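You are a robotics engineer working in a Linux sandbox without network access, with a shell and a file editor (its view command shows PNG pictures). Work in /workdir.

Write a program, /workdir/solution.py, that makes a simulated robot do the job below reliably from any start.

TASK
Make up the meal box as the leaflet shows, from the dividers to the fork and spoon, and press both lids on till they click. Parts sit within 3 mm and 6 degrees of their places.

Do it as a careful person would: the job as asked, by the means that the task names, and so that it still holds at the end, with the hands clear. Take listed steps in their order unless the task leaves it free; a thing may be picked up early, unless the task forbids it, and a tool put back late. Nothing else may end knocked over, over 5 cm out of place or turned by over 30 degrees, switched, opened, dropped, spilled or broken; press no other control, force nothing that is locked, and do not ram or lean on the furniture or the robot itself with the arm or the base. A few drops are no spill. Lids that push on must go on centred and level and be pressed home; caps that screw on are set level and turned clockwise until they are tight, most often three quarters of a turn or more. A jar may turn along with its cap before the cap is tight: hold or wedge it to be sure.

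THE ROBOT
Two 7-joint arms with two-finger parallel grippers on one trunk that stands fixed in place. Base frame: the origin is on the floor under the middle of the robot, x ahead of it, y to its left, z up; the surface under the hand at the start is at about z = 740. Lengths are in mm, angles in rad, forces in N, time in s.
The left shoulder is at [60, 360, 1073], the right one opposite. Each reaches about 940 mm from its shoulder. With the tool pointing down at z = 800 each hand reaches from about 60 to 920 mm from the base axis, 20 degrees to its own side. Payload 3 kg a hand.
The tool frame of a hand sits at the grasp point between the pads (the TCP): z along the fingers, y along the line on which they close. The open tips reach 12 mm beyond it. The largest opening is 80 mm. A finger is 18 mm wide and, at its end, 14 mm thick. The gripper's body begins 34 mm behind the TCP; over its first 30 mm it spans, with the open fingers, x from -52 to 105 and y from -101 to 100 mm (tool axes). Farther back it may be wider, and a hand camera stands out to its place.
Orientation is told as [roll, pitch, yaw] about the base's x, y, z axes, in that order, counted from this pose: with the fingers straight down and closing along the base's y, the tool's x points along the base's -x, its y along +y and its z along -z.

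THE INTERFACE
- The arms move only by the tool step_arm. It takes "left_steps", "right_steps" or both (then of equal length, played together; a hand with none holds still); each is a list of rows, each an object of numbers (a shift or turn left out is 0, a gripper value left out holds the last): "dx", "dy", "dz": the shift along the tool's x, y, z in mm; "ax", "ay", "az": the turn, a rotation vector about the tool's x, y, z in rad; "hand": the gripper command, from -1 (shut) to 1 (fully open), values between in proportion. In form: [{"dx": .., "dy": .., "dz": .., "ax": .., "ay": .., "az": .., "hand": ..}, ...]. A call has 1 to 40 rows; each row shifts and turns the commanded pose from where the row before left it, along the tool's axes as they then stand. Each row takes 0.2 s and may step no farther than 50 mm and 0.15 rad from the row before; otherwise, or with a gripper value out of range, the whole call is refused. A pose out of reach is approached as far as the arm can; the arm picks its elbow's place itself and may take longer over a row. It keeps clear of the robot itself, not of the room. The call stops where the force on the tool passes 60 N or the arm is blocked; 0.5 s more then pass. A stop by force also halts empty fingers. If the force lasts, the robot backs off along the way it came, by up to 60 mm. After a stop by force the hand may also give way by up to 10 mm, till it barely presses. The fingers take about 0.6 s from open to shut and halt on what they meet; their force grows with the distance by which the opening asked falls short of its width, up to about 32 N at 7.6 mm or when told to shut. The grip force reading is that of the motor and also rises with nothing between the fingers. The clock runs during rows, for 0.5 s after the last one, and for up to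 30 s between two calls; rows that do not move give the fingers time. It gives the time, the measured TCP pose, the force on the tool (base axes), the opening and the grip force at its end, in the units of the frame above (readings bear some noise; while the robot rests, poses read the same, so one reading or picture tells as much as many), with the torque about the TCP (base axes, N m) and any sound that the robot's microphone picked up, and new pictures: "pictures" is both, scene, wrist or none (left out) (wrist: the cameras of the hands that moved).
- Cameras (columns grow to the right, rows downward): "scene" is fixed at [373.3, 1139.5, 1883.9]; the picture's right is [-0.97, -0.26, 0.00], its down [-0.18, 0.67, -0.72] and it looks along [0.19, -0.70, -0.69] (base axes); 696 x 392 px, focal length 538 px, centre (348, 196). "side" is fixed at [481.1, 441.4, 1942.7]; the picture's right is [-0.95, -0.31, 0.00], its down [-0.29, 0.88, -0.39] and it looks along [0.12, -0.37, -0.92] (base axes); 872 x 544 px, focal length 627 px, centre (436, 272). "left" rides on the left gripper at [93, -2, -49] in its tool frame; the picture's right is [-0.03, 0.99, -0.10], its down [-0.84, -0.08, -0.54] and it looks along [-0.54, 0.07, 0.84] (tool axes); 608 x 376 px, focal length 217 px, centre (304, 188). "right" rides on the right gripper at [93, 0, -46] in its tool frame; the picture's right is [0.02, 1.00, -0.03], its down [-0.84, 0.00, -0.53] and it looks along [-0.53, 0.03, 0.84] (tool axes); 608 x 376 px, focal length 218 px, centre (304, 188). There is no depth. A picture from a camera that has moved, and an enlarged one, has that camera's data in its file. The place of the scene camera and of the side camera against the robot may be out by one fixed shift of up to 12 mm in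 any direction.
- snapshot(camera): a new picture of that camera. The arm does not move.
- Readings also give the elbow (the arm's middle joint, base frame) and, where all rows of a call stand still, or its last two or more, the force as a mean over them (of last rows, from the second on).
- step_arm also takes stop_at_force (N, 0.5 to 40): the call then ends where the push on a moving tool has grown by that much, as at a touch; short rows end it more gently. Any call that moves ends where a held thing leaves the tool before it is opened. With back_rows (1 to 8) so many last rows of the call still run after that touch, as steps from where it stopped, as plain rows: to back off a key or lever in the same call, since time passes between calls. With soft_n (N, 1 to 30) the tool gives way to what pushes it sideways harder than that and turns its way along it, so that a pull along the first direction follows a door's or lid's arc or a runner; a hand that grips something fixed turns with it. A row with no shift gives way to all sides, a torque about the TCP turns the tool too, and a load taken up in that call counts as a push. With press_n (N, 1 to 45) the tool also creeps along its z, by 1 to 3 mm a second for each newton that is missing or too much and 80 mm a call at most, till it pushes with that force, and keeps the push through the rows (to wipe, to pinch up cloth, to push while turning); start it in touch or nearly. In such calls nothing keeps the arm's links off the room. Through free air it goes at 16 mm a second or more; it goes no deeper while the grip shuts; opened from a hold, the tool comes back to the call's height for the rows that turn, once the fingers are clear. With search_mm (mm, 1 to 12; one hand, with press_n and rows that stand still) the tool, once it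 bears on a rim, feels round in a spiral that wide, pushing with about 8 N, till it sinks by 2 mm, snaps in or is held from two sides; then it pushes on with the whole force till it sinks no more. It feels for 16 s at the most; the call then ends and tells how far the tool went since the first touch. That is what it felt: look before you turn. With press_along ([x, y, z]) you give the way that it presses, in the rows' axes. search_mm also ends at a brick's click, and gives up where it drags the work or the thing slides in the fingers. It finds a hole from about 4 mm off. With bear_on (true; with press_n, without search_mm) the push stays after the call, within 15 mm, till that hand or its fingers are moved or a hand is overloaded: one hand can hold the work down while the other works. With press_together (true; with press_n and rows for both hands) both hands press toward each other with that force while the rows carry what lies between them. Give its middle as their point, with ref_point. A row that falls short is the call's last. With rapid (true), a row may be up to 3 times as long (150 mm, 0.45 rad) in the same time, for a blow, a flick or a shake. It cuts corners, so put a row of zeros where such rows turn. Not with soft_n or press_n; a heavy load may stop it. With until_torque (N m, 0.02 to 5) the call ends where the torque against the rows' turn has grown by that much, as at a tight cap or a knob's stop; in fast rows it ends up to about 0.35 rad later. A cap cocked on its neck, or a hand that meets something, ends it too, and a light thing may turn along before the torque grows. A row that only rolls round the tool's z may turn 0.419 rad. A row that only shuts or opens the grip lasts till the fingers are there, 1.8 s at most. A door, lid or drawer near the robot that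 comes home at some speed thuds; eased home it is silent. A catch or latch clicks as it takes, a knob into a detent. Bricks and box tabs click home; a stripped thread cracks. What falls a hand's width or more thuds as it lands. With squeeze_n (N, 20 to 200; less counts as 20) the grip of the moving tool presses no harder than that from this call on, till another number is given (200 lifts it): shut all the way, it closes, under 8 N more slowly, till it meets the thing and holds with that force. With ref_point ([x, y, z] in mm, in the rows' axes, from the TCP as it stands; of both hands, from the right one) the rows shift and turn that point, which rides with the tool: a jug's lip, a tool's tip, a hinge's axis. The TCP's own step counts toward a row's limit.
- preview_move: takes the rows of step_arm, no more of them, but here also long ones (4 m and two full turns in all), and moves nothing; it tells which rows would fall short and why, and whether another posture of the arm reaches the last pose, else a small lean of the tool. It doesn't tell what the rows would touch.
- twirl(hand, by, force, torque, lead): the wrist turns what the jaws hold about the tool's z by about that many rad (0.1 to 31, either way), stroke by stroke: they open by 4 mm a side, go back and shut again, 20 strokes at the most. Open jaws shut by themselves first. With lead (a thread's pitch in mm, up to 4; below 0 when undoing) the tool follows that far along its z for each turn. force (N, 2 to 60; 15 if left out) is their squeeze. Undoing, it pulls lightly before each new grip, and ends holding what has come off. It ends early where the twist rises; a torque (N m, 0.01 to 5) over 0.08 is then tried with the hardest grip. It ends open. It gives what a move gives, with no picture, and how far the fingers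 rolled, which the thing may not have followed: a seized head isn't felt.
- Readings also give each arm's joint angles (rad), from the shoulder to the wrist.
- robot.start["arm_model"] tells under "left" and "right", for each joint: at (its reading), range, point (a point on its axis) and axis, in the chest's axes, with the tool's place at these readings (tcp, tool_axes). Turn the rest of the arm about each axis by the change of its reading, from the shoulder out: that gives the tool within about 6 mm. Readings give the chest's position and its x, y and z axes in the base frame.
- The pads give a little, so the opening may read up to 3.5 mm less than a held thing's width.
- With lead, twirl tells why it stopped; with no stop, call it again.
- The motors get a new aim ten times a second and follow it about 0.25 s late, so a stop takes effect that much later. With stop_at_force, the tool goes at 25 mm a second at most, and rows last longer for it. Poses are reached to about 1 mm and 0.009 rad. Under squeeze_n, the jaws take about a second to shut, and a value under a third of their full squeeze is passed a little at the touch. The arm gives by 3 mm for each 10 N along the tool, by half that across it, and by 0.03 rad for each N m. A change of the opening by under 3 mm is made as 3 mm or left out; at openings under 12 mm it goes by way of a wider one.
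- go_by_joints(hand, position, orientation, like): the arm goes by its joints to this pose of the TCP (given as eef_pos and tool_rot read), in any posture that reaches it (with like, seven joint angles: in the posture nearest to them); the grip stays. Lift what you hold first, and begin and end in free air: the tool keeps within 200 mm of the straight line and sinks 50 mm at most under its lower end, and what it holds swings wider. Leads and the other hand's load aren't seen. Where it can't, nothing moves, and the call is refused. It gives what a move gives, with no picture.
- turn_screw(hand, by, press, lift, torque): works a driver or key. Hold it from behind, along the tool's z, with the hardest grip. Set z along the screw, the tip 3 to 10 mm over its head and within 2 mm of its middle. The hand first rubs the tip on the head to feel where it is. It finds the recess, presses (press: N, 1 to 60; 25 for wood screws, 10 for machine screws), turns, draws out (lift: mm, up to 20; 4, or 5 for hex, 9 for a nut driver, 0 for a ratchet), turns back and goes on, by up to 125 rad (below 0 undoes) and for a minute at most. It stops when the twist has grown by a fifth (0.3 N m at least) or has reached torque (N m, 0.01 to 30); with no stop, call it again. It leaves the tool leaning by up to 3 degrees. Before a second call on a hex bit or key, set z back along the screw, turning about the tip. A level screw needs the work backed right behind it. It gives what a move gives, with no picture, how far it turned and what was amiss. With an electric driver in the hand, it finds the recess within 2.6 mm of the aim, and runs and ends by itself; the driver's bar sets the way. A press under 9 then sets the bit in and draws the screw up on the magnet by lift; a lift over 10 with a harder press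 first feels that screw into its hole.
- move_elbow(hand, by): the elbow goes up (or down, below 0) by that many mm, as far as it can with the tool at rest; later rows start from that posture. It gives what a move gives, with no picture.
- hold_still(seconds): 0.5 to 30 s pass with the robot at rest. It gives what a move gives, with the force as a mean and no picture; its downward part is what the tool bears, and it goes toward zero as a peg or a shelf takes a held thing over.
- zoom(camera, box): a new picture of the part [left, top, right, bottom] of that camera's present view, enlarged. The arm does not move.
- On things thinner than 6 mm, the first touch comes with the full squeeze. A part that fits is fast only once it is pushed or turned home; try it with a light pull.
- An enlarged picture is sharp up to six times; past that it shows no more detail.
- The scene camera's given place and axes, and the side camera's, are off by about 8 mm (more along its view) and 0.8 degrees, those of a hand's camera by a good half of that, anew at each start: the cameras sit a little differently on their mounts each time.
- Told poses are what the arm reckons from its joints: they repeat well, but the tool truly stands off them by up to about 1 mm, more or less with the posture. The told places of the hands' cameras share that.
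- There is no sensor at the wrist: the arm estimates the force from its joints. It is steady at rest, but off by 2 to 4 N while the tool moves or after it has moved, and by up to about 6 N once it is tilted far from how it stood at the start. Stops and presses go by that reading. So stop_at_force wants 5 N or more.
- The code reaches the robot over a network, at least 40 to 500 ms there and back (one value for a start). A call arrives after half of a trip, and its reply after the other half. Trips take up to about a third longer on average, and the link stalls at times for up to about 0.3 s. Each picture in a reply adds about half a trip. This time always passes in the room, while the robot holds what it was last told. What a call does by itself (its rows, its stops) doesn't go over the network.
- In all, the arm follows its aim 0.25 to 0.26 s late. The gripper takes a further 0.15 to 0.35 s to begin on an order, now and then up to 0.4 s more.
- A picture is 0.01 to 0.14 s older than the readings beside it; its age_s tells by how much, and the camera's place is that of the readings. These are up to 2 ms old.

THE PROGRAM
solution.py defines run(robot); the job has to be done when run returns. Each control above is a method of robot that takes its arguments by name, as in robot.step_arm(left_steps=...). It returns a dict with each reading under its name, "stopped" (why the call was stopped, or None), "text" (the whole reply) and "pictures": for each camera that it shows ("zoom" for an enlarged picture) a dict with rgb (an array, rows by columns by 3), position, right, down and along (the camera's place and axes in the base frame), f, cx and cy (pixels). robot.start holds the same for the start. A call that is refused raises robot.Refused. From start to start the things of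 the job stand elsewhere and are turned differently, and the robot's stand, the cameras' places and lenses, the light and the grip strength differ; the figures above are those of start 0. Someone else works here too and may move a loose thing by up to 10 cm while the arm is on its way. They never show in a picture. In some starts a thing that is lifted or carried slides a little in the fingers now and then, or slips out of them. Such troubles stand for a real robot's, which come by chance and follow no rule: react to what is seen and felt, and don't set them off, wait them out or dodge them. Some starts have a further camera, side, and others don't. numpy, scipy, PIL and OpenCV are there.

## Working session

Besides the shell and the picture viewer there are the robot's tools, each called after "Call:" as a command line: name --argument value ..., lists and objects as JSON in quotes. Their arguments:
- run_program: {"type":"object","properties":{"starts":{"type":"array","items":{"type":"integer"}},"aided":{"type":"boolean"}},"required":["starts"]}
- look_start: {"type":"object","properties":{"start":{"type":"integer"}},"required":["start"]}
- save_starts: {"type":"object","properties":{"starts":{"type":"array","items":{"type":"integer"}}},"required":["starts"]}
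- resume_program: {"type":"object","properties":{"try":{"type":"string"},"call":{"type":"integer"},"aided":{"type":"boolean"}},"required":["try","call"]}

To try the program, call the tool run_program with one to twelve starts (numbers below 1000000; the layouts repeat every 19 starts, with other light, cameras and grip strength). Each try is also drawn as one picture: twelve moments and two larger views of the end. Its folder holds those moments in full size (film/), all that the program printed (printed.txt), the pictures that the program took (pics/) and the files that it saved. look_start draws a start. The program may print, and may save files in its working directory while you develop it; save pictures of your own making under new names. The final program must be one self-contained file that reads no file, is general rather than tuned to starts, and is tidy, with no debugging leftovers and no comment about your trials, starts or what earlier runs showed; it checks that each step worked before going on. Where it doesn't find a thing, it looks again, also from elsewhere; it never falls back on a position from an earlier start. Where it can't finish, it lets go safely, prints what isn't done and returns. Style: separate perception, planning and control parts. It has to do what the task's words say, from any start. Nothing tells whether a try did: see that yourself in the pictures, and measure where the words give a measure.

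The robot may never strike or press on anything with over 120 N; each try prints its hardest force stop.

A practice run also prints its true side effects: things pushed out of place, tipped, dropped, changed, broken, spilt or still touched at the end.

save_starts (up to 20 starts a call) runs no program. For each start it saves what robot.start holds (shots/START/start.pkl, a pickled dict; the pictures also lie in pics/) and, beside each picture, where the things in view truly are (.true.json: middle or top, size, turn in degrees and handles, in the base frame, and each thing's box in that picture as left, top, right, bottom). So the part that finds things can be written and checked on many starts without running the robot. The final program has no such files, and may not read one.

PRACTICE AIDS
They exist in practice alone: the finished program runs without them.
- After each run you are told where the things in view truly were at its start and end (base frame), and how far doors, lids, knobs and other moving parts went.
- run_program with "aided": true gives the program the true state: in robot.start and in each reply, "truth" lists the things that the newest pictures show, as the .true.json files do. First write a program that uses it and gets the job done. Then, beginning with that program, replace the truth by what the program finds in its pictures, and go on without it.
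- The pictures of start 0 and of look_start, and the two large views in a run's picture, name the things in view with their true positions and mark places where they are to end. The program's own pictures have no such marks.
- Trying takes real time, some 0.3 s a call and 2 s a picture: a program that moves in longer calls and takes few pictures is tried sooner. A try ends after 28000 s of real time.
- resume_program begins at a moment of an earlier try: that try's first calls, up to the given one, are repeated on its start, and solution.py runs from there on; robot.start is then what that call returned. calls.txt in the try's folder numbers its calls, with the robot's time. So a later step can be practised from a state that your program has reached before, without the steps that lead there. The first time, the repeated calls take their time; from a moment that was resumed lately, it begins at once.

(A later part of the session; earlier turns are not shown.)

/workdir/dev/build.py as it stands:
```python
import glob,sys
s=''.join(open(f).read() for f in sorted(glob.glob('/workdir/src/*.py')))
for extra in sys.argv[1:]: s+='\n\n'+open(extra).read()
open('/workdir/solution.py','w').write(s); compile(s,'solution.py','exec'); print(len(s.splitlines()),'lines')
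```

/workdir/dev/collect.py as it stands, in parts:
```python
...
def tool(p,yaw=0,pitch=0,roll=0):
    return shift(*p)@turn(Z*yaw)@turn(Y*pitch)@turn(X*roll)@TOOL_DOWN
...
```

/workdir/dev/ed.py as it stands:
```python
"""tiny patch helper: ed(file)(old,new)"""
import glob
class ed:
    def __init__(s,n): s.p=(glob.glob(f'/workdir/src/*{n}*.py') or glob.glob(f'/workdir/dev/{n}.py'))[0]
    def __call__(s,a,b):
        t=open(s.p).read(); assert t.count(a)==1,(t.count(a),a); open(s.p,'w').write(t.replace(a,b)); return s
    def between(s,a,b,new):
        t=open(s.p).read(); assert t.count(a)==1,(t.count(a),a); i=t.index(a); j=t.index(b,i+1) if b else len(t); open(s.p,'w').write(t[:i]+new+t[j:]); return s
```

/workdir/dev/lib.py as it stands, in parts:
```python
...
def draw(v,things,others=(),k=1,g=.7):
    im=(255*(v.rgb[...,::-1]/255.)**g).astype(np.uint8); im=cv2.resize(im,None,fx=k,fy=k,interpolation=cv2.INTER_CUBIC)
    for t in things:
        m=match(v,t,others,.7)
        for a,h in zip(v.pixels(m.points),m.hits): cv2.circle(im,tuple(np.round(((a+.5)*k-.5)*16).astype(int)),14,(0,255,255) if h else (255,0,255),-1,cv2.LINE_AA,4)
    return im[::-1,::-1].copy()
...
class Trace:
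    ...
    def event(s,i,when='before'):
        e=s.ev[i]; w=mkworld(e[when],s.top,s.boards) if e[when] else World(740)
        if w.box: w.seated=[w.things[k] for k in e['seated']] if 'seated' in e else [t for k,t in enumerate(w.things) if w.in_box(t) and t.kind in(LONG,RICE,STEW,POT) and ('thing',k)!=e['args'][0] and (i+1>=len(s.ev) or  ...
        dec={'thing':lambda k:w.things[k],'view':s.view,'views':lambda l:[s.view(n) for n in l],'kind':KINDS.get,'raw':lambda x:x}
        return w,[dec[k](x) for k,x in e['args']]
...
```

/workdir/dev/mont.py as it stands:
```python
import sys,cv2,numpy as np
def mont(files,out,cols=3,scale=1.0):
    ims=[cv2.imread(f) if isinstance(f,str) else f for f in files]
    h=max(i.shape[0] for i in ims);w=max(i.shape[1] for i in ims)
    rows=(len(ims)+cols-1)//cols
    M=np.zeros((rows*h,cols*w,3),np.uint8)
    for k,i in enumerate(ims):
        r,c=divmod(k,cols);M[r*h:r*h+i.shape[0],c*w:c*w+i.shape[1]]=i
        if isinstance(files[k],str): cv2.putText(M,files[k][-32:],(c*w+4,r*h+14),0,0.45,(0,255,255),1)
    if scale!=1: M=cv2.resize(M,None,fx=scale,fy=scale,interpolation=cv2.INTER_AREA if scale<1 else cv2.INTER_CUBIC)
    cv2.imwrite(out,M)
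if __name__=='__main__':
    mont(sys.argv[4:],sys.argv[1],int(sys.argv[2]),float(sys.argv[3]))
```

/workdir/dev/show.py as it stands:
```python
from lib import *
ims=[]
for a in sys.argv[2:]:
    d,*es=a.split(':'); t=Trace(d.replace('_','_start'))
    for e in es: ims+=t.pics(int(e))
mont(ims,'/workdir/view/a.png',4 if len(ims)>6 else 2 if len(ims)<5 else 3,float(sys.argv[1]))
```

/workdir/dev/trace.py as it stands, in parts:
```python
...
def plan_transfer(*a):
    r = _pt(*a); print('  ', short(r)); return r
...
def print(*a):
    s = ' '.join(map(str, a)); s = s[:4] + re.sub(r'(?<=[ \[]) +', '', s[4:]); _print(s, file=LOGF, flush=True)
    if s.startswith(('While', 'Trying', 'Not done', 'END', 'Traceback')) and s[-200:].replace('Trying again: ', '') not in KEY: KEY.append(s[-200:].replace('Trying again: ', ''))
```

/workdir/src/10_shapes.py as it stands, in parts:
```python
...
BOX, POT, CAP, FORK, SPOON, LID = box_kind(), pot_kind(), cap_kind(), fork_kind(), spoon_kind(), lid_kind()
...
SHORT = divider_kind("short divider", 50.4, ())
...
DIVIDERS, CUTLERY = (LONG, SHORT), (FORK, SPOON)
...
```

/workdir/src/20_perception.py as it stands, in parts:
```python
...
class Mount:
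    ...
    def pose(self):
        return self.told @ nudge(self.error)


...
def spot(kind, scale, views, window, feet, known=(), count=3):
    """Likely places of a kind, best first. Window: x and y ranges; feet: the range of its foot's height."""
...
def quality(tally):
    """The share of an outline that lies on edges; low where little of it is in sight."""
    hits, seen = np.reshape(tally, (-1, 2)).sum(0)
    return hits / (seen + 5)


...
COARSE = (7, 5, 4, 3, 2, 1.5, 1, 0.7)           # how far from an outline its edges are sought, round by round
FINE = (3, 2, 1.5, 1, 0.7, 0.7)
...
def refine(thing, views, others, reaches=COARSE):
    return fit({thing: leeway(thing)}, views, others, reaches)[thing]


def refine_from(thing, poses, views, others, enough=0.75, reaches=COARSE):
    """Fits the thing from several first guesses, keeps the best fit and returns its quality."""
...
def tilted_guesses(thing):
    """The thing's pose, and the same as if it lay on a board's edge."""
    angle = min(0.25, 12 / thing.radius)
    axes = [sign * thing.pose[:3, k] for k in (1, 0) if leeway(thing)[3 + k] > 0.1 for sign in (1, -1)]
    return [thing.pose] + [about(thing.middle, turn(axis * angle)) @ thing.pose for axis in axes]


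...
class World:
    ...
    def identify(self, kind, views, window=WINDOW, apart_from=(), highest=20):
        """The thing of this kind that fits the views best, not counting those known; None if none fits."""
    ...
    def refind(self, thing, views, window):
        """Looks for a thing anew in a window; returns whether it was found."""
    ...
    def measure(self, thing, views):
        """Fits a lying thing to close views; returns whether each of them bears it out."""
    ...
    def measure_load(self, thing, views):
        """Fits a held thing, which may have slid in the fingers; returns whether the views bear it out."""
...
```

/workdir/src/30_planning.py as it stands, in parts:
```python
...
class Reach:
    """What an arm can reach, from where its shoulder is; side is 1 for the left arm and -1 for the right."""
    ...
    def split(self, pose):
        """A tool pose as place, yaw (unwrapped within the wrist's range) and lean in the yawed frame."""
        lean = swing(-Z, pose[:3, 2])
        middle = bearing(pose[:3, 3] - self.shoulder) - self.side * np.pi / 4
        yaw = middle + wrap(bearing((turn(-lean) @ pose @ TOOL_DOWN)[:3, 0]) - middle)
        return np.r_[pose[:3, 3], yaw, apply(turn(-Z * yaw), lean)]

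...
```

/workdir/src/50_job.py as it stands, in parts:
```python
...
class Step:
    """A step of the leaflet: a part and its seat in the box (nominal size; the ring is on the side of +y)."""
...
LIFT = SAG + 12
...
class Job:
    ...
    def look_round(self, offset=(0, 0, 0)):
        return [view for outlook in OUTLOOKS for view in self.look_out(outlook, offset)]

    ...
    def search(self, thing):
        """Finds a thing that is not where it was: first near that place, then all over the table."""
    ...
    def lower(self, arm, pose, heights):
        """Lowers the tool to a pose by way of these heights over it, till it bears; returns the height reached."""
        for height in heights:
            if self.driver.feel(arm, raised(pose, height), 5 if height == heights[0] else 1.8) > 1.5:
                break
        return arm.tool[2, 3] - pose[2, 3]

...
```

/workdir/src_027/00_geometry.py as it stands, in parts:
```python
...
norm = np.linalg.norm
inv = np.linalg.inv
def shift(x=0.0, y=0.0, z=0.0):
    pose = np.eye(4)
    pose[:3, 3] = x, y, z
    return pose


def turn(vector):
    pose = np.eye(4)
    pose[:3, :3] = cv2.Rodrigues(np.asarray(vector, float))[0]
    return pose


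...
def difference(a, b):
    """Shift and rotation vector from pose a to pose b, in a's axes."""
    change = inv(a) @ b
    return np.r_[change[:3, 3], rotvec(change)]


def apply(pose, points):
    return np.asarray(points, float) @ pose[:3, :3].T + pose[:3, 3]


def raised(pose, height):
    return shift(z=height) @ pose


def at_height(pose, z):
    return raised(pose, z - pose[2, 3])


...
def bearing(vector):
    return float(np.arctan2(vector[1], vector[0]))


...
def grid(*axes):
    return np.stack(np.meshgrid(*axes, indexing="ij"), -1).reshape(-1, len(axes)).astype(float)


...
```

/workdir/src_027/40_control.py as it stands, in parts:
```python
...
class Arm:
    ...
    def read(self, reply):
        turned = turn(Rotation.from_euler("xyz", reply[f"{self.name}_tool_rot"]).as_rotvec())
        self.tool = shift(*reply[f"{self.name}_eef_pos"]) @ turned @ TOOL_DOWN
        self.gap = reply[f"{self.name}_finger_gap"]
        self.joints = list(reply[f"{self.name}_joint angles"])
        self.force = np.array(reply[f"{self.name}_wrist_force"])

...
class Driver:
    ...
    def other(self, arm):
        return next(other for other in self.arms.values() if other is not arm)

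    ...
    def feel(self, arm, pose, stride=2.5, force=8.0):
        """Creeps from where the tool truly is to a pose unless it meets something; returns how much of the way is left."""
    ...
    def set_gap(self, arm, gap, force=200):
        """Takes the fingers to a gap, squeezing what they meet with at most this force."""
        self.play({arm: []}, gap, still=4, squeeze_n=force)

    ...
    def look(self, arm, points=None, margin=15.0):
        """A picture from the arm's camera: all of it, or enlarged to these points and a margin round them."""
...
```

View /workdir/view/a.png

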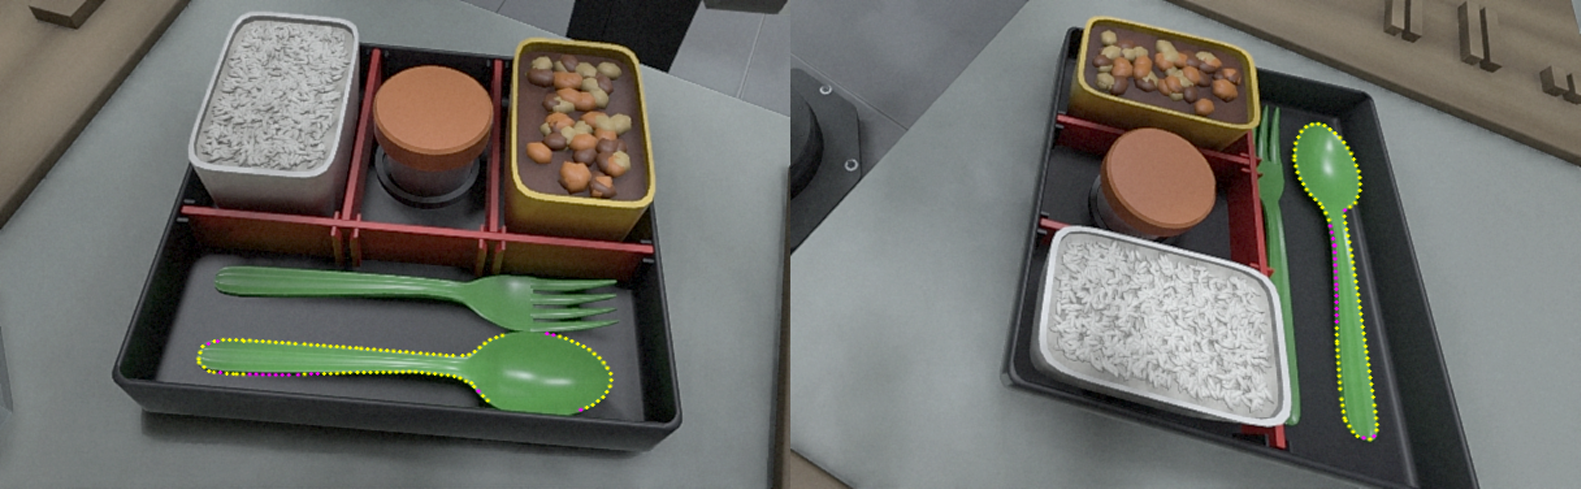

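```bash
cd /workdir/dev; cat > t_q.py <<'EOF'
from lib import *
t=Trace('028_start32'); last=None
for n,v in t.views.items():
    T={q['name']:q for q in v[5] or []}
    if n>360 and 'meal box' in T and 'takeaway spoon' in T:
        r=[(T[k]['centre'],T[k]['yaw']) for k in ('meal box','takeaway spoon','takeaway fork') if k in T]
        if r!=last: print(n,r); last=r
for i in (85,87,89):
    w,_=t.event(i,'after'); print(i,[(x.middle,np.degrees(bearing(x.pose[:3,0])).round(2)) for x in w.things if x.kind in (BOX,SPOON,FORK)],w.scale)
print(T['takeaway spoon'])
EOF
python3 t_q.py; tail -32 ../runs/028_start32/trace.txt | cut -c1-150
```

```text
363 [([685.0, -45.0, 760.0], 109.0), ([750.0, -24.0, 754.0], 108.0), ([719.0, -33.0, 754.0], 109.0)]
376 [([685.0, -45.0, 760.0], 109.0), ([753.0, -23.0, 754.0], 109.0), ([719.0, -33.0, 754.0], 109.0)]
416 [([685.0, -45.0, 760.0], 109.0), ([754.0, -25.0, 754.0], 109.0), ([720.0, -34.0, 754.0], 109.0)]
432 [([688.0, -44.0, 760.0], 109.0), ([756.0, -24.0, 754.0], 109.0), ([722.0, -33.0, 754.0], 109.0)]
85 [(array([684.22, -44.36, 759.86]), np.float64(108.63)), (array([718.42, -32.64, 755.21]), np.float64(108.75)), (array([752.33, -21.86, 755.45]), np.float64(108.74))] 1.0675078345630082
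87 [(array([683.61, -44.85, 759.86]), np.float64(108.59)), (array([718.29, -33.02, 754.85]), np.float64(108.78)), (array([751.73, -22.39, 755.45]), np.float64(108.7))] 1.0675078345630082
89 [(array([683.72, -44.38, 759.86]), np.float64(108.66)), (array([718.39, -32.51, 754.85]), np.float64(108.84)), (array([751.98, -22.24, 754.56]), np.float64(108.7))] 1.0675078345630082
{'name': 'takeaway spoon', 'centre': [756.0, -24.0, 754.0], 'size': [168.0, 37.0, 13.0], 'yaw': 109.0, 'tilt': 0, 'foot_top_z': [747.0, 761.0]}
  E90 measure box lid[834.9 -295.7 784.4] -> True d[1. -0.5 0.1 0.9 -0.3 -0.3] | box l:100/52,100/58
#390 take box lid[834.9 -295.7 784.4]
   pick right [0. 0. 54.7] z[0.1, 0.0, -1.0] open 26 cost 0.8
  E91 missing box lid[834.9 -295.7 784.4] -> d[0. 0. 0. -0. -0. 0.] | box l:100/64
   #394 r stop_8 z809.2 F[3 1 0] g26.4 
   #395 r squee200 z809.0 F[2 0 0] g15.0 
#396 put right
  E92 measure_load box lid(held) -> True d[7.8 0.2 -10.7 0.2 -9.8 -0.2] | box l:22/18,23/22,82/51,83/65
  E93 match_up box lid(held) box[684.1 -44.3 759.9] -> d[0.4 0.1 -0.2 0.1 -0.2 0. ] d[-0. 0. 0. -0. 0. 0.] | box l:24/21,22/27,84/51,84/64 box:68/141,
  E94 measure_load box lid(held) -> True d[-3.8 0.1 -1.1 0.1 4.2 0. ] | box l:33/24,28/29,80/51,79/66
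  E95 match_up box lid(held) box[684.1 -44.2 759.9] -> d[-1.2 0.1 -0.8 0.1 1.5 0. ] d[0. 0. 0. -0. 0. -0.] | box l:40/25,44/32,79/52,80/65 box:69/140,
   #409 r stop_8 z857.0 F[2 3 2] g13.9 
   #410 r stop_8 z849.2 F[1 3 1] g13.9 
   #411 r stop_8 z842.3 F[1 -1 7] g13.9 
   lowered to 3.6 [1.4 -0.8 -3.6 0.6 -0.3 -0.1]
   #412 r squee200 z842.4 F[2 2 0] g18.7 
  E96 measure box[684.7 -44.5 759.9] -> True d[-0.5 -0.4 0. 0. -0. -0. ] | box:25/145,16/108 long :0/118,0/21
  E97 measure box lid[684.3 -43.9 801.7] -> True d[1.8 1.8 -2.4 0.7 0.2 0.2] | box l:84/43,100/61
MISFIT box lid [0.7 0.2 2.1] [0.1 -0.2 0.1]
#418 press_on box lid[684.3 -43.9 801.7]
  E98 missing box lid[684.3 -43.9 801.7] -> d[-0. 0. 0. 0. -0. 0.] | box:74/110
   #424 r stop_8 z844.6 F[1 3 2] g0.0 touch 
   #425 r press25 z844.2 F[-5 -1 26] g0.0 
   #428 r stop_8 z844.7 F[3 1 2] g0.0 touch 
   #429 r press45 z843.4 F[-7 -4 45] g0.0 {'heard': 'snap'}
  E99 measure box[687. -43.8 759.9] -> True d[-0. -2.4 0. 0. 0. -0.1] | box:9/170,20/117 long :2/123,0/21
  E100 measure box lid[686.9 -43. 800.5] -> True d[0.1 -0.3 -1.2 0.1 0. 0.1] | box l:100/47,100/60
MISFIT box lid [0.8 -0.1 0.9] [0.2 -0.2 0.2]
MISFIT fork [0.9 0.7 0.3] [-0.3 -0.3 0.2]
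MISFIT spoon [-0.9 0.8 -0.1] [-2.1 -0.7 0. ]
END f[0.9 0.7] s[-0.9 0.8] true [-0.7 1.6] [-3.2 1.8] clicks 2 slides [1, 1]
END t 770.1 calls 435 views 145 cpu 62
```

```bash
cd /workdir/dev; python3 show.py 0.65 028_32:93:95
```

```text
(no output)
```

View /workdir/view/a.png

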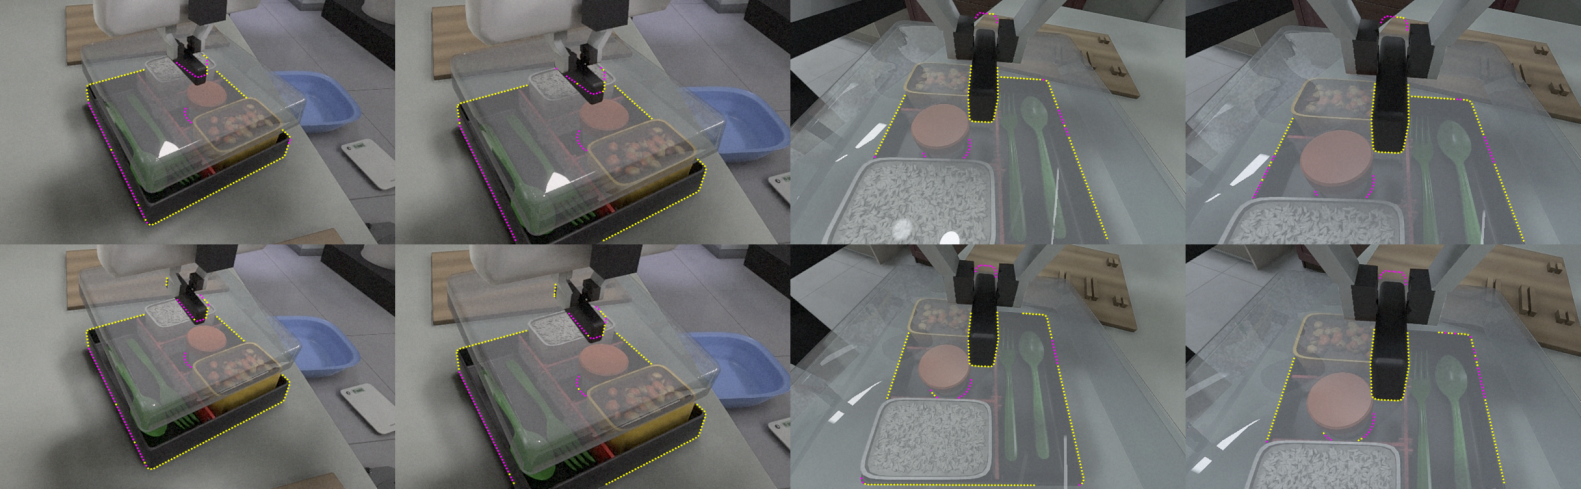

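```bash
cd /workdir/dev; cat > t_q.py <<'EOF'
from lib import *
t=Trace('028_start32')
for i in (92,):
    w,(th,vs)=t.event(i); b=th.pose
    for r in (COARSE,COARSE[1:],COARSE[2:],FINE,FINE[1:]):
        th.pose=b; tl=refine(th,vs,w.things,r); print(r[0],round(quality(tl),2),difference(b,th.pose)*[1,1,1,57,57,57],tl.ravel())
    th.pose=b; mont([draw(v,[th],w.things) for v in vs[1::2]],'../view/a.png',2,1.2)
EOF
python3 t_q.py
```

```text
7 0.21 [-0.93  0.15 -3.51  0.15  0.75 -0.12] [ 1. 16.  2. 20. 12. 43. 14. 54.]
5 0.25 [-0.42  0.12 -3.01  0.13  0.14 -0.13] [ 2. 16.  3. 20. 12. 43. 17. 54.]
4 0.23 [-0.37  0.12 -2.35  0.12  0.06 -0.12] [ 1. 16.  3. 20. 11. 42. 16. 54.]
3 0.22 [ 0.02  0.13 -2.12  0.14 -0.6  -0.12] [ 1. 16.  2. 20. 12. 43. 15. 54.]
2 0.23 [-0.09  0.11 -1.95  0.12 -0.41 -0.13] [ 1. 16.  2. 18. 12. 43. 16. 53.]
```

View /workdir/view/a.png

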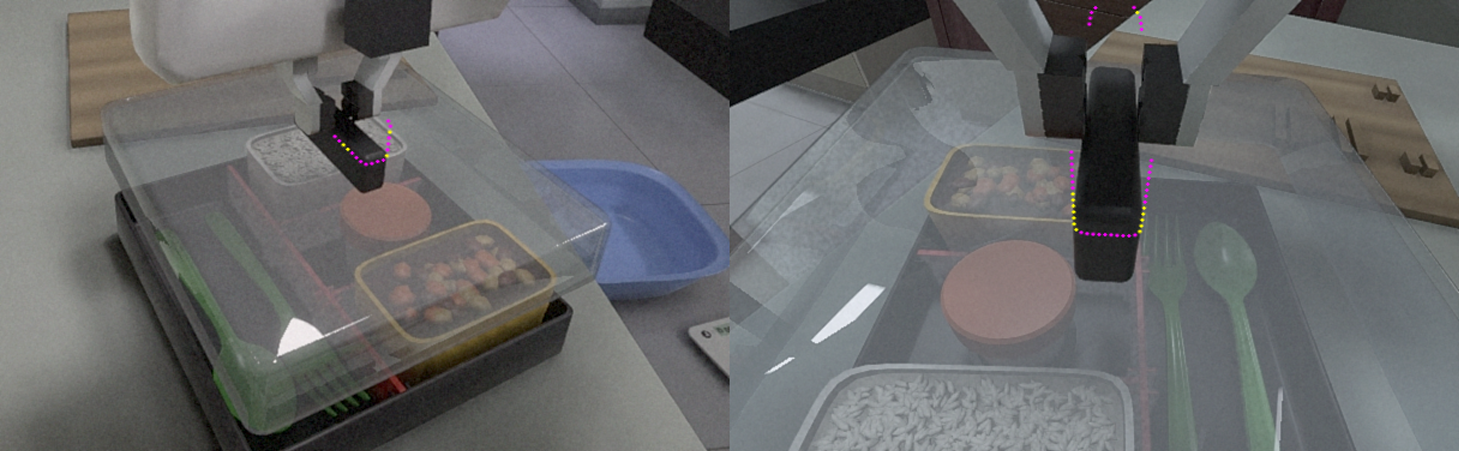

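```bash
cd /workdir/dev; cat > t_q.py <<'EOF'
from lib import *
t=Trace('028_start32')
for i in (92,94):
    w,(th,vs)=t.event(i); b=th.pose; R=[]; t0=time.time()
    for x,z,p in sorted(itertools.product((0,8,-8),(0,6,12),(0,.15,-.15,.35,-.35)),key=np.count_nonzero):
        th.pose=shift(x,0,z)@turn(Y*p)@b; tl=refine(th,vs,w.things); R.append((round(quality(tl),2),(x,z,p),(difference(np.eye(4),th.pose@inv(b))*[1,1,1,57,57,57]).round(1).tolist(),tl.ravel().tolist()))
    print(time.time()-t0,*sorted(R,reverse=True)[:8:2],sep='\n'); print([r[0].item() for r in R])
EOF
python3 t_q.py; grep -h measure_load ../runs/02[678]_*/trace.txt | sed 's/.*measure_load//; s/|.*//' | awk -F'd\\[' '{split($2,a," "); if (sqrt(a[1]^2+a[2]^2+a[3]^2+a[4]^2+a[5]^2)>4 && $1!~/sauce/) print}'
```

```text
1.6722619533538818
(np.float64(0.97), (8, 12, 0.35), [1.5, 0.0, 16.1, -0.2, 1.1, 0.2], [24.0, 24.0, 29.0, 29.0, 52.0, 52.0, 64.0, 64.0])
(np.float64(0.97), (8, 12, 0), [1.5, 0.0, 16.1, -0.1, 1.0, 0.2], [24.0, 24.0, 29.0, 29.0, 52.0, 52.0, 64.0, 64.0])
(np.float64(0.97), (0, 12, 0.15), [1.5, 0.0, 16.1, -0.2, 1.0, 0.2], [24.0, 24.0, 29.0, 29.0, 52.0, 52.0, 64.0, 64.0])
(np.float64(0.75), (8, 0, -0.35), [7.2, 0.0, 5.5, -0.0, -24.9, 0.2], [4.0, 14.0, 6.0, 19.0, 38.0, 40.0, 49.0, 52.0])
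[0.21, 0.28, 0.52, 0.23, 0.55, 0.67, 0.97, 0.7, 0.38, 0.33, 0.66, 0.43, 0.7, 0.97, 0.65, 0.4, 0.63, 0.23, 0.7, 0.31, 0.75, 0.66, 0.97, 0.33, 0.36, 0.16, 0.26, 0.28, 0.42, 0.97, 0.66, 0.46, 0.71, 0.97, 0.65, 0.97, 0.48, 0.34, 0.26, 0.29, 0.3, 0.6, 0.26, 0.52, 0.26]
1.7759416103363037
(np.float64(0.97), (0, 12, 0.35), [-3.5, 0.0, 5.3, -0.1, 11.1, -0.1], [26.0, 26.0, 32.0, 33.0, 51.0, 51.0, 65.0, 65.0])
(np.float64(0.97), (0, 12, 0), [-3.5, 0.0, 5.3, -0.1, 11.0, -0.1], [27.0, 27.0, 32.0, 33.0, 52.0, 52.0, 65.0, 65.0])
(np.float64(0.97), (0, 6, 0.35), [-3.4, 0.0, 5.2, -0.1, 11.1, -0.1], [26.0, 26.0, 32.0, 33.0, 51.0, 51.0, 65.0, 65.0])
(np.float64(0.97), (0, 6, 0), [-3.5, 0.0, 5.3, -0.1, 11.1, -0.1], [26.0, 26.0, 32.0, 33.0, 52.0, 52.0, 65.0, 65.0])
[0.63, 0.97, 0.7, 0.97, 0.65, 0.97, 0.97, 0.48, 0.97, 0.97, 0.66, 0.97, 0.29, 0.97, 0.97, 0.97, 0.28, 0.72, 0.5, 0.49, 0.62, 0.7, 0.54, 0.97, 0.62, 0.97, 0.21, 0.97, 0.97, 0.74, 0.33, 0.49, 0.34, 0.66, 0.27, 0.68, 0.15, 0.97, 0.97, 0.97, 0.03, 0.97, 0.97, 0.97, 0.15]
 spoon(held) -> True d[-4.3 0.1 1.7 -0.5 0.4 0.1] 
 short divider(held) -> True d[-2.4 0.4 -2.8 0.5 3.6 0.3] 
 short divider(held) -> True d[5.3 -0.3 7.6 -0.3 -12.1 -0.3] 
 spoon(held) -> True d[3. 0.1 0.1 0.3 4.1 -0. ] 
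 long divider(held) -> True d[-0.1 0.7 0.6 9.1 0.1 0.1] 
 long divider(held) -> True d[-0. 0.2 0.6 7.6 0. -0.2] 
 long divider(held) -> True d[-0. -0.2 0.6 8. 0. -0. ] 
 fork(held) -> True d[4.1 -0.1 0.2 -0.7 -3.4 -0.1] 
 spoon(held) -> True d[2.8 -0.5 0.4 -1.5 3.5 -0.6] 
 rice tub(held) -> True d[-0. -1.2 -4.1 -1.4 0. -0.5] 
 long divider(held) -> True d[-0. -0.2 0.4 7.1 -0.1 -0.1] 
 stew tub(held) -> True d[-1.1 -0.9 -2.9 -2. 1.6 0.1] 
 spoon(held) -> True d[3.2 -0.3 2.2 -0.6 3.3 0.3] 
 pot lid(held) -> True d[-0.6 0.3 0.1 2.4 4.4 0.1] 
 spoon(held) -> True d[-9. 0.1 -0.6 -0.3 -0.4 0. ] 
 spoon(held) -> True d[2.9 0.3 -0.1 1.2 6.3 0.4] 
 box lid(held) -> True d[7.8 0.2 -10.7 0.2 -9.8 -0.2] 
 box lid(held) -> True d[-3.8 0.1 -1.1 0.1 4.2 0. ] 
 long divider(held) -> True d[-0.5 0.5 0.6 4.3 -0.1 -3.4] 
 spoon(held) -> True d[3.5 0.1 -0. 0.4 4.4 0.1] 
 long divider(held) -> True d[0. 0.4 0.7 7.8 0. 0. ] 
```

```bash
cd /workdir && cat > /tmp/p.py <<'EOF'
import sys; sys.path.insert(0,'/workdir/dev')
from ed import ed
e=ed('perception')
e('''        slides = [shift(x, 0, z) @ turn(Y * pitch) @ before for x, z, pitch in
                  sorted(itertools.product((0, 8, -8), (0, 6), (0, 0.15, -0.15, 0.35, -0.35)), key=np.count_nonzero)]
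        merit = refine_from(thing, slides, views, self.things, enough=0.6)
''','''        slides = sorted(grid((0, 8, -8), (0, 0.15, -0.15, 0.35, -0.35), (0, 6, 12, 18)), key=np.count_nonzero)
        guesses = [shift(x, 0, z) @ turn(Y * pitch) @ before for x, pitch, z in slides]
        merit = refine_from(thing, guesses, views, self.things, enough=0.85)
''')
e('quality(tally) < (0.3 if thing is target else 0.2)','quality(tally) < (0.34 if thing is target else 0.2)')
e('def identify(self, kind, views, window=WINDOW, apart_from=(), highest=20):','def identify(self, kind, views, window=WINDOW, apart_from=(), highest=20, least=SURE):')
e('best, best_merit = None, 0.85','best, best_merit = None, least')
e('''PLAY = (1, 1,''','''SURE, LIKELY = 0.85, 0.6                        # the merit from which on a find is believed: at once, at a second look
PLAY = (1, 1,''')
e('''    def refind(self, thing, views, window):''','''    def refind(self, thing, views, window=WINDOW, least=SURE):''')
e('''        found = self.identify(thing.kind, views, window, [other for other in self.things if other.lost], highest=50)
''','''        lost = [other for other in self.things if other.lost]
        found = self.identify(thing.kind, views, window, lost, highest=50, least=least)
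''')
e=ed('job')
e('''                views = self.look_round((-40, 0, -30))
                thing = world.identify(step.kind, views)
''','''                views += self.look_round((-40, 0, -30))
                thing = world.identify(step.kind, views, least=LIKELY)
''')
e('world.refind(thing, self.look_round(), world.WINDOW)','world.refind(thing, self.look_round(), least=LIKELY)')
e('''        widest = grip.gap + 0.45 if grip.gap else grip.width + 3 + 30 * grip.roll
        for _ in range(4 if grip.gap else 1):
            self.driver.set_gap(arm, grip.gap, Step.squeeze if grip.gap else self.steps.get(thing, Step).squeeze)
''','''        widest = grip.gap + 0.9 if grip.gap else grip.width + 3 + 30 * grip.roll
        for _ in range(4 if grip.gap else 1):
            if grip.gap:
                self.driver.narrow(arm, grip.gap)
            else:
                self.driver.set_gap(arm, 0, self.steps.get(thing, Step).squeeze)
''')
e('''            heights = (entry + 6, entry, 3, -1) if entry > 15 else (entry + 6, entry, -1)
            if self.lower(arm, seated, heights) < step.catch + 2.8 or self.clicked(thing):
''','''            if self.insert(arm, seated):
''')
e('''        hover, entry = highest + LIFT - 3 - goal[2, 3], step.entry * world.scale + 2
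''','''        hover = highest + LIFT - 3 - goal[2, 3]
''')
e('''        world, thing = self.world, arm.load
        step = self.steps[thing]
        base =''','''        world, thing = self.world, arm.load
        base =''')
e('''    def clicked(self, thing):''','''    def insert(self, arm, seated):
        """Lowers the load into its seat; returns whether it got there."""
        thing, step = arm.load, self.steps[arm.load]
        entry = step.entry * self.world.scale + 2
        if self.lower(arm, seated, (entry + 6, entry)) > entry + 2:
            return False
        if thing.kind in DIVIDERS:
            # An end that misses its slot turns the divider in the fingers with too little force to be felt.
            held, halfway = thing.pose, 0.55 * entry
            if self.driver.feel(arm, raised(seated, halfway), 1.8) > 1.5:
                return False
            views = [self.driver.look(each, apply(arm.tool, thing.skin)) for each in self.arms.values()]
            if self.world.measure_load(thing, views) and slip(held, thing.pose) > 3:
                return False
        for height in (3, -1) if entry > 15 else [-1]:
            if self.driver.feel(arm, raised(seated, height), 1.8) > 1.5:
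                break
        return arm.tool[2, 3] - seated[2, 3] < step.catch + 2.8 or self.clicked(thing)

    def clicked(self, thing):''')
e('if norm(difference(held, thing.pose) * (1, 1, 1, 50, 50, 50)) > 8:','if slip(held, thing.pose) > 8:')
e=ed('control')
e('''    @staticmethod
    def check_load''','''    def narrow(self, arm, gap):
        """Takes the fingers near a gap and leaves them slack: they go by whole millimetres and squeeze if asked for less."""
        self.set_gap(arm, arm.gap - round(arm.gap - gap) + 0.25)

    @staticmethod
    def check_load''')
EOF
python3 /tmp/p.py; sed -n '/^def difference/,$p' src/00_geometry.py; grep -n "^SAG" src/*
```

```text
def difference(a, b):
    """Shift and rotation vector from pose a to pose b, in a's axes."""
    change = inv(a) @ b
    return np.r_[change[:3, 3], rotvec(change)]


def apply(pose, points):
    return np.asarray(points, float) @ pose[:3, :3].T + pose[:3, 3]


def raised(pose, height):
    return shift(z=height) @ pose


def at_height(pose, z):
    return raised(pose, z - pose[2, 3])


def wrap(angle):
    return (angle + np.pi) % (2 * np.pi) - np.pi


def bearing(vector):
    return float(np.arctan2(vector[1], vector[0]))


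def swing(a, b):
    """Rotation vector of the shortest turn that takes the unit vector a to b."""
    axis = np.cross(a, b)
    return axis / max(norm(axis), 1e-12) * np.arctan2(norm(axis), np.dot(a, b))


def tilt(pose):
    return float(np.arccos(np.clip(pose[2, 2], -1, 1)))


def grid(*axes):
    return np.stack(np.meshgrid(*axes, indexing="ij"), -1).reshape(-1, len(axes)).astype(float)


def about(point, change):
    """The same pose change, with its turn made about the given point."""
    return shift(*point) @ change @ shift(*-np.asarray(point, float))


def levelled(pose):
    return shift(*pose[:3, 3]) @ turn(Z * bearing(pose[:3, 0]))


def ramp(value, low, high):
    return np.clip((value - low) / (high - low), 0, 1)
src/30_planning.py:365:SAG = 16.0      # how far a load may slide down in the fingers unnoticed
```

```bash
cd /workdir && cat > /tmp/p.py <<'EOF'
import sys; sys.path.insert(0,'/workdir/dev')
from ed import ed
e=ed('geometry')
e('''def apply(pose''','''def slip(a, b, lever=50.0):
    """How far two poses differ; a turn counts by what it does at this lever."""
    return norm(difference(a, b) * (1, 1, 1, lever, lever, lever))


def apply(pose''')
e=ed('job')
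e.between('''        if self.lower(arm, seated, (entry + 6, entry)) > entry + 2:''','    def clicked(','''        if self.lower(arm, seated, (entry + 6, entry)) > entry + 2:
            return False
        if thing.kind in DIVIDERS:
            # An end that misses its slot turns the divider in the fingers with too little force to be felt.
            held, halfway = thing.pose, 0.55 * entry
            if self.lower(arm, seated, [halfway]) > halfway + 2:
                return False
            views = [self.driver.look(each, apply(arm.tool, thing.skin)) for each in self.arms.values()]
            if self.world.measure_load(thing, views) and slip(held, thing.pose) > 3:
                return False
        return self.lower(arm, seated, (3, -1) if entry > 15 else [-1]) < step.catch + 2.8 or self.clicked(thing)

''')
e('raised(pose, height), 5 if height == heights[0] else 1.8) > 1.5','raised(pose, height), 1.8) > 1.5')
EOF
python3 /tmp/p.py; python3 dev/build.py dev/trace.py; cd dev; cat > t_q.py <<'EOF'
from lib import *
t=Trace('028_start43')
R={'left':Reach(np.array([60,360,1073.]),1),'right':Reach(np.array([60,-360,1073.]),-1)}
for i in (38,36):
    w,(th,vs,win)=t.event(i); th.lost=True; th.pose=at_height(th.pose,w.table+4)
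    known=[x for x in w.things if x is not th]
    for sc,c in spot(SHORT,w.scale,vs,win,(w.table-1,w.table+50),known[1:]): print(i,round(sc,2),c.middle,round(refine_from(c,tilted_guesses(c),vs,known),2),c.middle,c.pose[2,:3])
    print(w.refind(th,vs,win),th.middle)
_,(_,vs)=t.event(40); print(w.measure(th,vs),th.middle,th.pose[2,:3],refine(th,vs,w.things,FINE[-2:]))
mont([draw(v,[th],w.things) for v in vs],'../view/a.png',2,1)
goal=w.box.pose@shift(29.5*w.scale,35.75*w.scale,4)@turn(Z*np.pi/2)
p=plan_transfer(w,R,th,goal); print(p and (p.hand,p.cost,p.grip.tool))
EOF
python3 t_q.py
```

```text
2338 lines
38 0.46 [663.2  -30.59 774.25] 0.57 [665.36 -33.34 765.77] [ 0.22  0.98 -0.01]
38 0.37 [670.68 -28.43 749.25] 0.44 [669.   -31.74 754.73] [ 0.13  0.99 -0.  ]
38 0.34 [672.81  -3.62 761.71] 0.19 [671.94  -3.31 765.24] [-0. -0.  1.]
True [665.36 -33.34 765.77]
36 0.54 [667.44 -30.99 766.75] 0.91 [665.98 -33.45 763.29] [0.28 0.96 0.01]
36 0.44 [662.81 -32.38 791.71] 0.25 [660.51 -34.94 791.59] [-0.02 -0.    1.  ]
True [665.98 -33.45 763.29]
True [665.53 -33.53 761.49] [ 0.3   0.95 -0.01] [[59. 61.]
 [54. 84.]]
('left', np.float64(4.859625913150844), array([[ 0.99, -0.  , -0.15, 38.56],
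       [-0.15, -0.  , -0.99, 11.33],
       [ 0.  ,  1.  , -0.  , 12.53],
       [ 0.  ,  0.  ,  0.  ,  1.  ]]))
```

```bash
cd /workdir; grep -v "^   #" runs/028_start40/trace.txt | sed -n '/E17/,/E68/p' | grep -v "identify\|match_up" | cut -c1-170; cd dev; python3 show.py 0.65 028_40:23:35:44
```

```text
  E17 measure long divider[709.2 565.2 769.6] -> True d[0.2 -0.6 -0.2 -0.1 -0.5 0.1] | long :96/241,95/165
#55 take long divider[709.2 565.2 769.6]
   pick left [0. 0. 24.9] z[0.0, 0.0, -1.0] open 15 cost 0.0
  E18 missing long divider[709.2 565.2 769.6] -> d[0. 0. -0. -0. -0. -0.] | long :93/151 short:0/0 short:86/29 sauce:70/76 pot l:72/40
#61 put left
  E19 measure_load long divider(held) -> True d[0.6 0.2 0.7 0.4 0.2 -0. ] | long :95/77,97/129,99/122,99/117
   lowered to 0.0 [-0.2 -0.7 -0. 0.2 -0.1 0.1]
  E21 measure box[661.9 115.4 762.2] -> True d[-0.1 -0.8 0. -0. 0. 0.1] | box:83/298,81/356
  E22 measure long divider[670.9 100.9 764.5] -> True d[0.5 -1.4 -0.2 -0.5 -0.1 0.1] | long :86/162,94/160
MISFIT long divider [-0.4 0.6 0.6] [0.3 -0.1 -0.1]
  E23 measure short divider[747.8 419.2 776.7] -> True d[4.1 6.7 2.7 -0.6 3.4 0.3] | short:64/224,39/127
#83 take short divider[747.8 419.2 776.7]
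   pick left [0. 0. 24.9] z[0.0, 0.0, -1.0] open 15 cost 0.0
  E24 missing short divider[747.8 419.2 776.7] -> ['short divider[747.8 419.2 776.7]'] d[0. 0. 0. -0. -0. 0.] | short:0/64 short:81/62 sauce:61/169
Trying again: the short divider is not where it was.
#88 search short divider[747.8 419.2 776.7]
  E26 refind short divider[755.3 415.7 770.8] -> True d[-5. -6.6 -6. 0.6 1.2 -0.1] | 
  E27 measure short divider[755.4 415.8 769.9] -> True d[0.4 -0.1 -1. 0. -1.3 0.2] | short:76/156,93/127
#98 take short divider[755.4 415.8 769.9]
   pick left [0. 0. 24.9] z[0.0, 0.0, -1.0] open 15 cost 0.0
  E28 missing short divider[755.4 415.8 769.9] -> d[-0. 0. 0. 0. -0. 0.] | short:100/64 short:81/67 sauce:87/141
#105 put left
  E29 measure_load short divider(held) -> True d[-0.3 -0.2 -0.5 -0.4 0. -0.1] | short:98/41,100/97,100/33,100/55
   lowered to -0.3 [0.7 0.3 0.3 0.1 0.1 -0. ]
  E31 measure box[656.9 112.7 762.2] -> True d[-5.9 0.5 0. -0. 0. 0.3] | box:99/258,71/300 long :93/91,93/149
  E32 measure short divider[610.5 127.6 763.9] -> False d[0. 0. 0. 0. 0. -0.] | short:0/70,0/60
Trying again: the short divider is not where it was.
#123 search short divider[610.5 127.6 763.9]
  E34 refind short divider[632.7 -28.3 768.7] -> True d[-143. 66.7 5. -0.8 2.5 25.9] | 
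  E35 measure short divider[659.2 -52.1 762.3] -> True d[-35.2 6.7 -7.9 -1. 2.6 0. ] | short:40/163,91/106
#134 take short divider[659.2 -52.1 762.3]
   pick left [0. 0. 24.9] z[0.0, 0.0, -1.0] open 15 cost 0.0
  E36 missing short divider[659.2 -52.1 762.3] -> ['short divider[659.2 -52.1 762.3]'] d[-0. 0. 0. -0. -0. -0.] | box:98/92 short:3/63 fork:86/50 spoon:71/80 box l:0/0
Trying again: the short divider is not where it was.
#139 search short divider[659.2 -52.1 762.3]
  E38 refind short divider[631.6 -41.4 755.3] -> True d[29.6 17.8 8.8 90.9 -0. 0.2] | 
  E39 measure short divider[631.5 -42. 754.2] -> True d[-0. -0.9 -0.6 0.7 -0.1 -0.4] | short:95/124,66/137
#150 take short divider[631.5 -42. 754.2]
   pick right [-39.4 11.3 12.8] z[0.15, -0.99, -0.0] open 38 cost 13.8
  E40 missing short divider[631.5 -42. 754.2] -> d[0. -0. 0. -0. 0. -0.] | box:100/94 short:95/103 fork:92/13
Trying again: the fingers did not close on the short divider.
  E41 measure short divider[631.5 -42. 754.2] -> False d[0. -0. 0. -0. 0. -0.] | short:19/101,92/132
Trying again: the short divider is not where it was.
#162 search short divider[631.5 -42. 754.2]
  E43 refind short divider[628.8 -27.6 754.8] -> True d[10.8 -11.1 24. -90.2 -3. 5.9] | 
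  E44 measure short divider[629.3 -24.8 751.8] -> True d[0.9 -2.7 -3. -0.2 0.3 0. ] | short:51/103,43/190
#172 take short divider[629.3 -24.8 751.8]
   pick left [-29. 0. 24.9] z[0.0, 0.0, -1.0] open 15 cost 1.4
  E45 missing short divider[629.3 -24.8 751.8] -> ['short divider[629.3 -24.8 751.8]', 'fork[702.2 -160.3 768.6]'] d[0. 0. 0. 0. 0. 0.] | box:46/97 short:14/81 fork:16/64
Trying again: the short divider is not where it was.
#177 search short divider[629.3 -24.8 751.8]
  E47 refind short divider[629.3 -27. 751.4] -> True d[-1.2 1.9 -0.5 0.1 0.3 -0. ] | 
#184 search fork[702.2 -160.3 768.6]
  E49 refind fork[671.2 -161.9 768.7] -> True d[12.4 28.7 0.1 1.5 -1. -30.5] | 
  E50 measure short divider[631.4 -22.4 751.3] -> True d[0.5 -5.1 -0.1 -0.2 -0.1 0. ] | short:88/146,57/95
#194 take short divider[631.4 -22.4 751.3]
   pick left [-29. 0. 24.9] z[0.0, 0.0, -1.0] open 15 cost 1.4
  E51 missing short divider[631.4 -22.4 751.3] -> ['short divider[631.4 -22.4 751.3]'] d[0. -0. 0. 0. -0. 0.] | box:33/99 short:3/61 fork:87/86
Trying again: the short divider is not where it was.
#200 search short divider[631.4 -22.4 751.3]
  E53 refind short divider[629.3 -27. 752.4] -> True d[-0.4 5.1 1.1 0.2 -0. 0.1] | 
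  E54 measure short divider[630.8 -22.9 749.6] -> True d[0.6 -4.3 -2.8 0. 0.1 -0. ] | short:46/137,54/79
#211 take short divider[630.8 -22.9 749.6]
   pick right [-29. 0. 24.9] z[0.0, 0.0, -1.0] open 15 cost 1.4
  E55 missing short divider[630.8 -22.9 749.6] -> ['box[656.9 112.7 762.2]', 'short divider[630.8 -22.9 749.6]'] d[0. -0. -0. 0. -0. 0.] | box:4/111 short:3/62 fork:83/10
Trying again: the box is not where it was.
#215 search box[656.9 112.7 762.2]
  E57 refind_box -> True | 
  E58 refind box[665.8 134. 762.2] -> True d[19.1 13. -0. -0. -0. 2.9] | 
#223 search short divider[630.8 -22.9 749.6]
  E60 refind short divider[633.2 -18.8 749.1] -> True d[-0. 8.1 12.3 89.5 -0.6 0.4] | 
  E61 measure short divider[633.4 -18.8 748. ] -> True d[-0.3 -1.1 0.1 0.1 0.1 -0.6] | short:97/175,95/131
#234 take short divider[633.4 -18.8 748. ]
   pick left [39.4 11.3 12.8] z[-0.15, -0.99, -0.0] open 32 cost 18.8
  E62 missing short divider[633.4 -18.8 748. ] -> d[0. 0. 0. 0. 0. -0.] | box:88/173 short:96/101 fork:0/0
#244 hand_over left
  E63 measure_load short divider(held) -> True d[0.1 0.5 0.4 -0.1 0.5 0.3] | short:95/131,96/103
#255 put right
  E64 measure_load short divider(held) -> True d[-0.8 0. 0.7 -0.1 0.2 0.2] | short:53/17,84/38,95/20,93/43
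   lowered to 0.0 [0.1 0.7 -0. -0.1 -0.2 -0.1]
  E66 measure box[669.6 137. 762.2] -> True d[0.5 0.4 0. 0. 0. -0.1] | box:85/399,85/374 long :89/134,96/140
  E67 measure short divider[622.4 149. 764.4] -> True d[-0.8 -0.7 0.2 -0.1 0.2 -0.1] | short:93/85,96/90
MISFIT short divider [1. -0.3 0.5] [-0.1 0. -0. ]
  E68 measure short divider[704.1 406.5 769.6] -> True d[-1. 0.4 -2.8 0.2 2.6 0.6] | short:75/207,76/132
```

View /workdir/view/a.png

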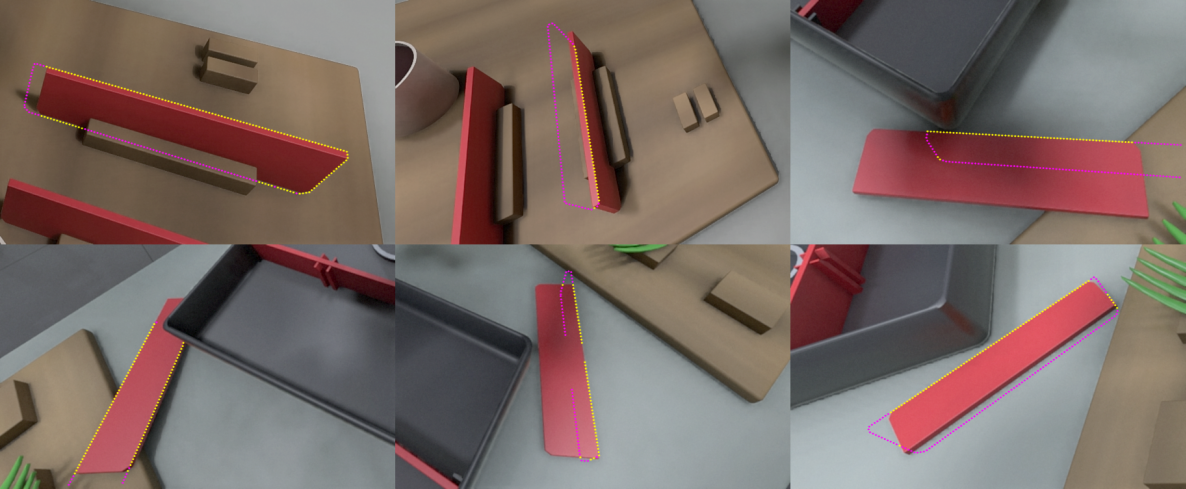

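```bash
cd /workdir; cat > dev/rel.py <<'EOF'
import glob,re,sys
for f in sorted(glob.glob('/workdir/runs/0*/trace.txt')):
    L=open(f).read().split('\n'); out=[]
    for i,l in enumerate(L):
        if 'match_up' in l and 'divider' in l[:40]:
            seg=L[i+1:i+14]; k=[j for j,x in enumerate(seg) if 'measure box' in x]
            if not k or any('match_up' in x for x in seg[:k[0]]): continue
            g=re.findall(r' g(\d+\.\d)','\n'.join(seg[:k[0]])); d=re.search(r'd\[(\S+) (\S+)',seg[k[0]]); m=max(abs(float(d[1])),abs(float(d[2])))
            out.append(f"{l.split()[2][0]} {g[-2]}>{g[-1]} {m}"+('!!' if m>3 else ''))
    if out and ('!!' in ''.join(out) or '/028' in f): print(f.split('/')[-2],' | '.join(out))
    if out: n=globals().get('n',0)+len(out)
print(n)
EOF
python3 dev/rel.py; grep -A16 "^#98 take" runs/028_start40/trace.txt | grep "^   "; grep -A5 "^#118 take" runs/028_start43/trace.txt | grep "^   "; ls runs/028_start40/film; sed -n 115,122p runs/028_start40/calls.txt
```

```text
014_start12 l 2.3>12.4 2.1 | s 2.3>12.4 1.3 | s 2.2>12.2 4.7!! | s 2.2>12.1 0.4
027_start33 l 8.4>16.3 0.4 | s 1.9>16.9 5.7!! | s 1.8>16.8 0.1
028_start32 l 2.2>16.1 1.4 | s 2.2>16.3 0.8 | s 2.2>16.3 0.4
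028_start36 l 1.6>16.8 0.3 | s 1.6>16.8 0.6 | s 1.6>16.8 0.1
028_start38 l 8.6>16.6 0.5 | s 2.2>16.2 0.8 | s 2.2>16.2 0.7
028_start39 l 1.9>17.0 0.1 | s 1.9>17.0 0.1 | s 1.9>17.0 0.1
028_start40 l 2.5>16.6 0.8 | s 16.4>80.0 5.9!! | s 2.5>16.6 0.5 | s 2.5>16.6 1.1
028_start41 l 2.4>16.4 0.3 | s 2.4>16.4 0.7 | s 2.4>16.4 0.7
028_start42 l 2.0>16.0 0.6 | s 2.3>16.4 0.3 | s 2.0>16.0 0.4
028_start43 l 1.9>16.9 0.5 | s 1.9>16.9 0.2 | s 2.0>15.9 5.9!!
028_start45 l 2.0>16.0 0.6 | s 2.0>16.0 0.7 | s 2.0>16.0 0.2
028_start47 l 9.2>16.3 0.7 | s 2.2>16.3 0.4 | s 2.6>16.6 0.6
028_start48 l 2.3>16.4 1.0 | s 2.1>16.2 0.6 | s 2.3>16.4 0.6
211
   pick left [0. 0. 24.9] z[0.0, 0.0, -1.0] open 15 cost 0.0
   #103 l stop_8 z782.8 F[1 -2 2] g15.1 
   #104 l squee200 z782.9 F[1 -2 2] g2.3 
   #113 l stop_8 z815.1 F[2 -2 0] g2.3 
   #114 l stop_8 z809.2 F[0 0 0] g2.3 
   #115 l stop_8 z780.4 F[2 -1 0] g2.3 
   #116 l stop_8 z777.6 F[0 -1 2] g2.5 
   lowered to -0.3 [0.7 0.3 0.3 0.1 0.1 -0. ]
   #117 l squee200 z777.5 F[1 -1 3] g16.4 
   #122 l z950.1 F[2 -1 1] g80.0 {'heard': 'thud'}
   pick left [0. 0. 24.6] z[0.0, 0.0, -1.0] open 15 cost 0.0
   #122 l stop_8 z770.4 F[1 0 2] g15.4 
   #123 l squee200 z770.5 F[1 0 2] g2.1 
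00_0s.png
01_44s.png
02_101s.png
03_136s.png
04_197s.png
05_283s.png
06_399s.png
07_550s.png
08_758s.png
09_890s.png
10_1042s.png
11_1159s.png
115 222.5 s step_arm
116 223.6 s step_arm
117 225.4 s step_arm
118 226.6 s step_arm
119 229.5 s step_arm
120 231.6 s step_arm
121 231.7 s zoom
122 234.1 s step_arm
```

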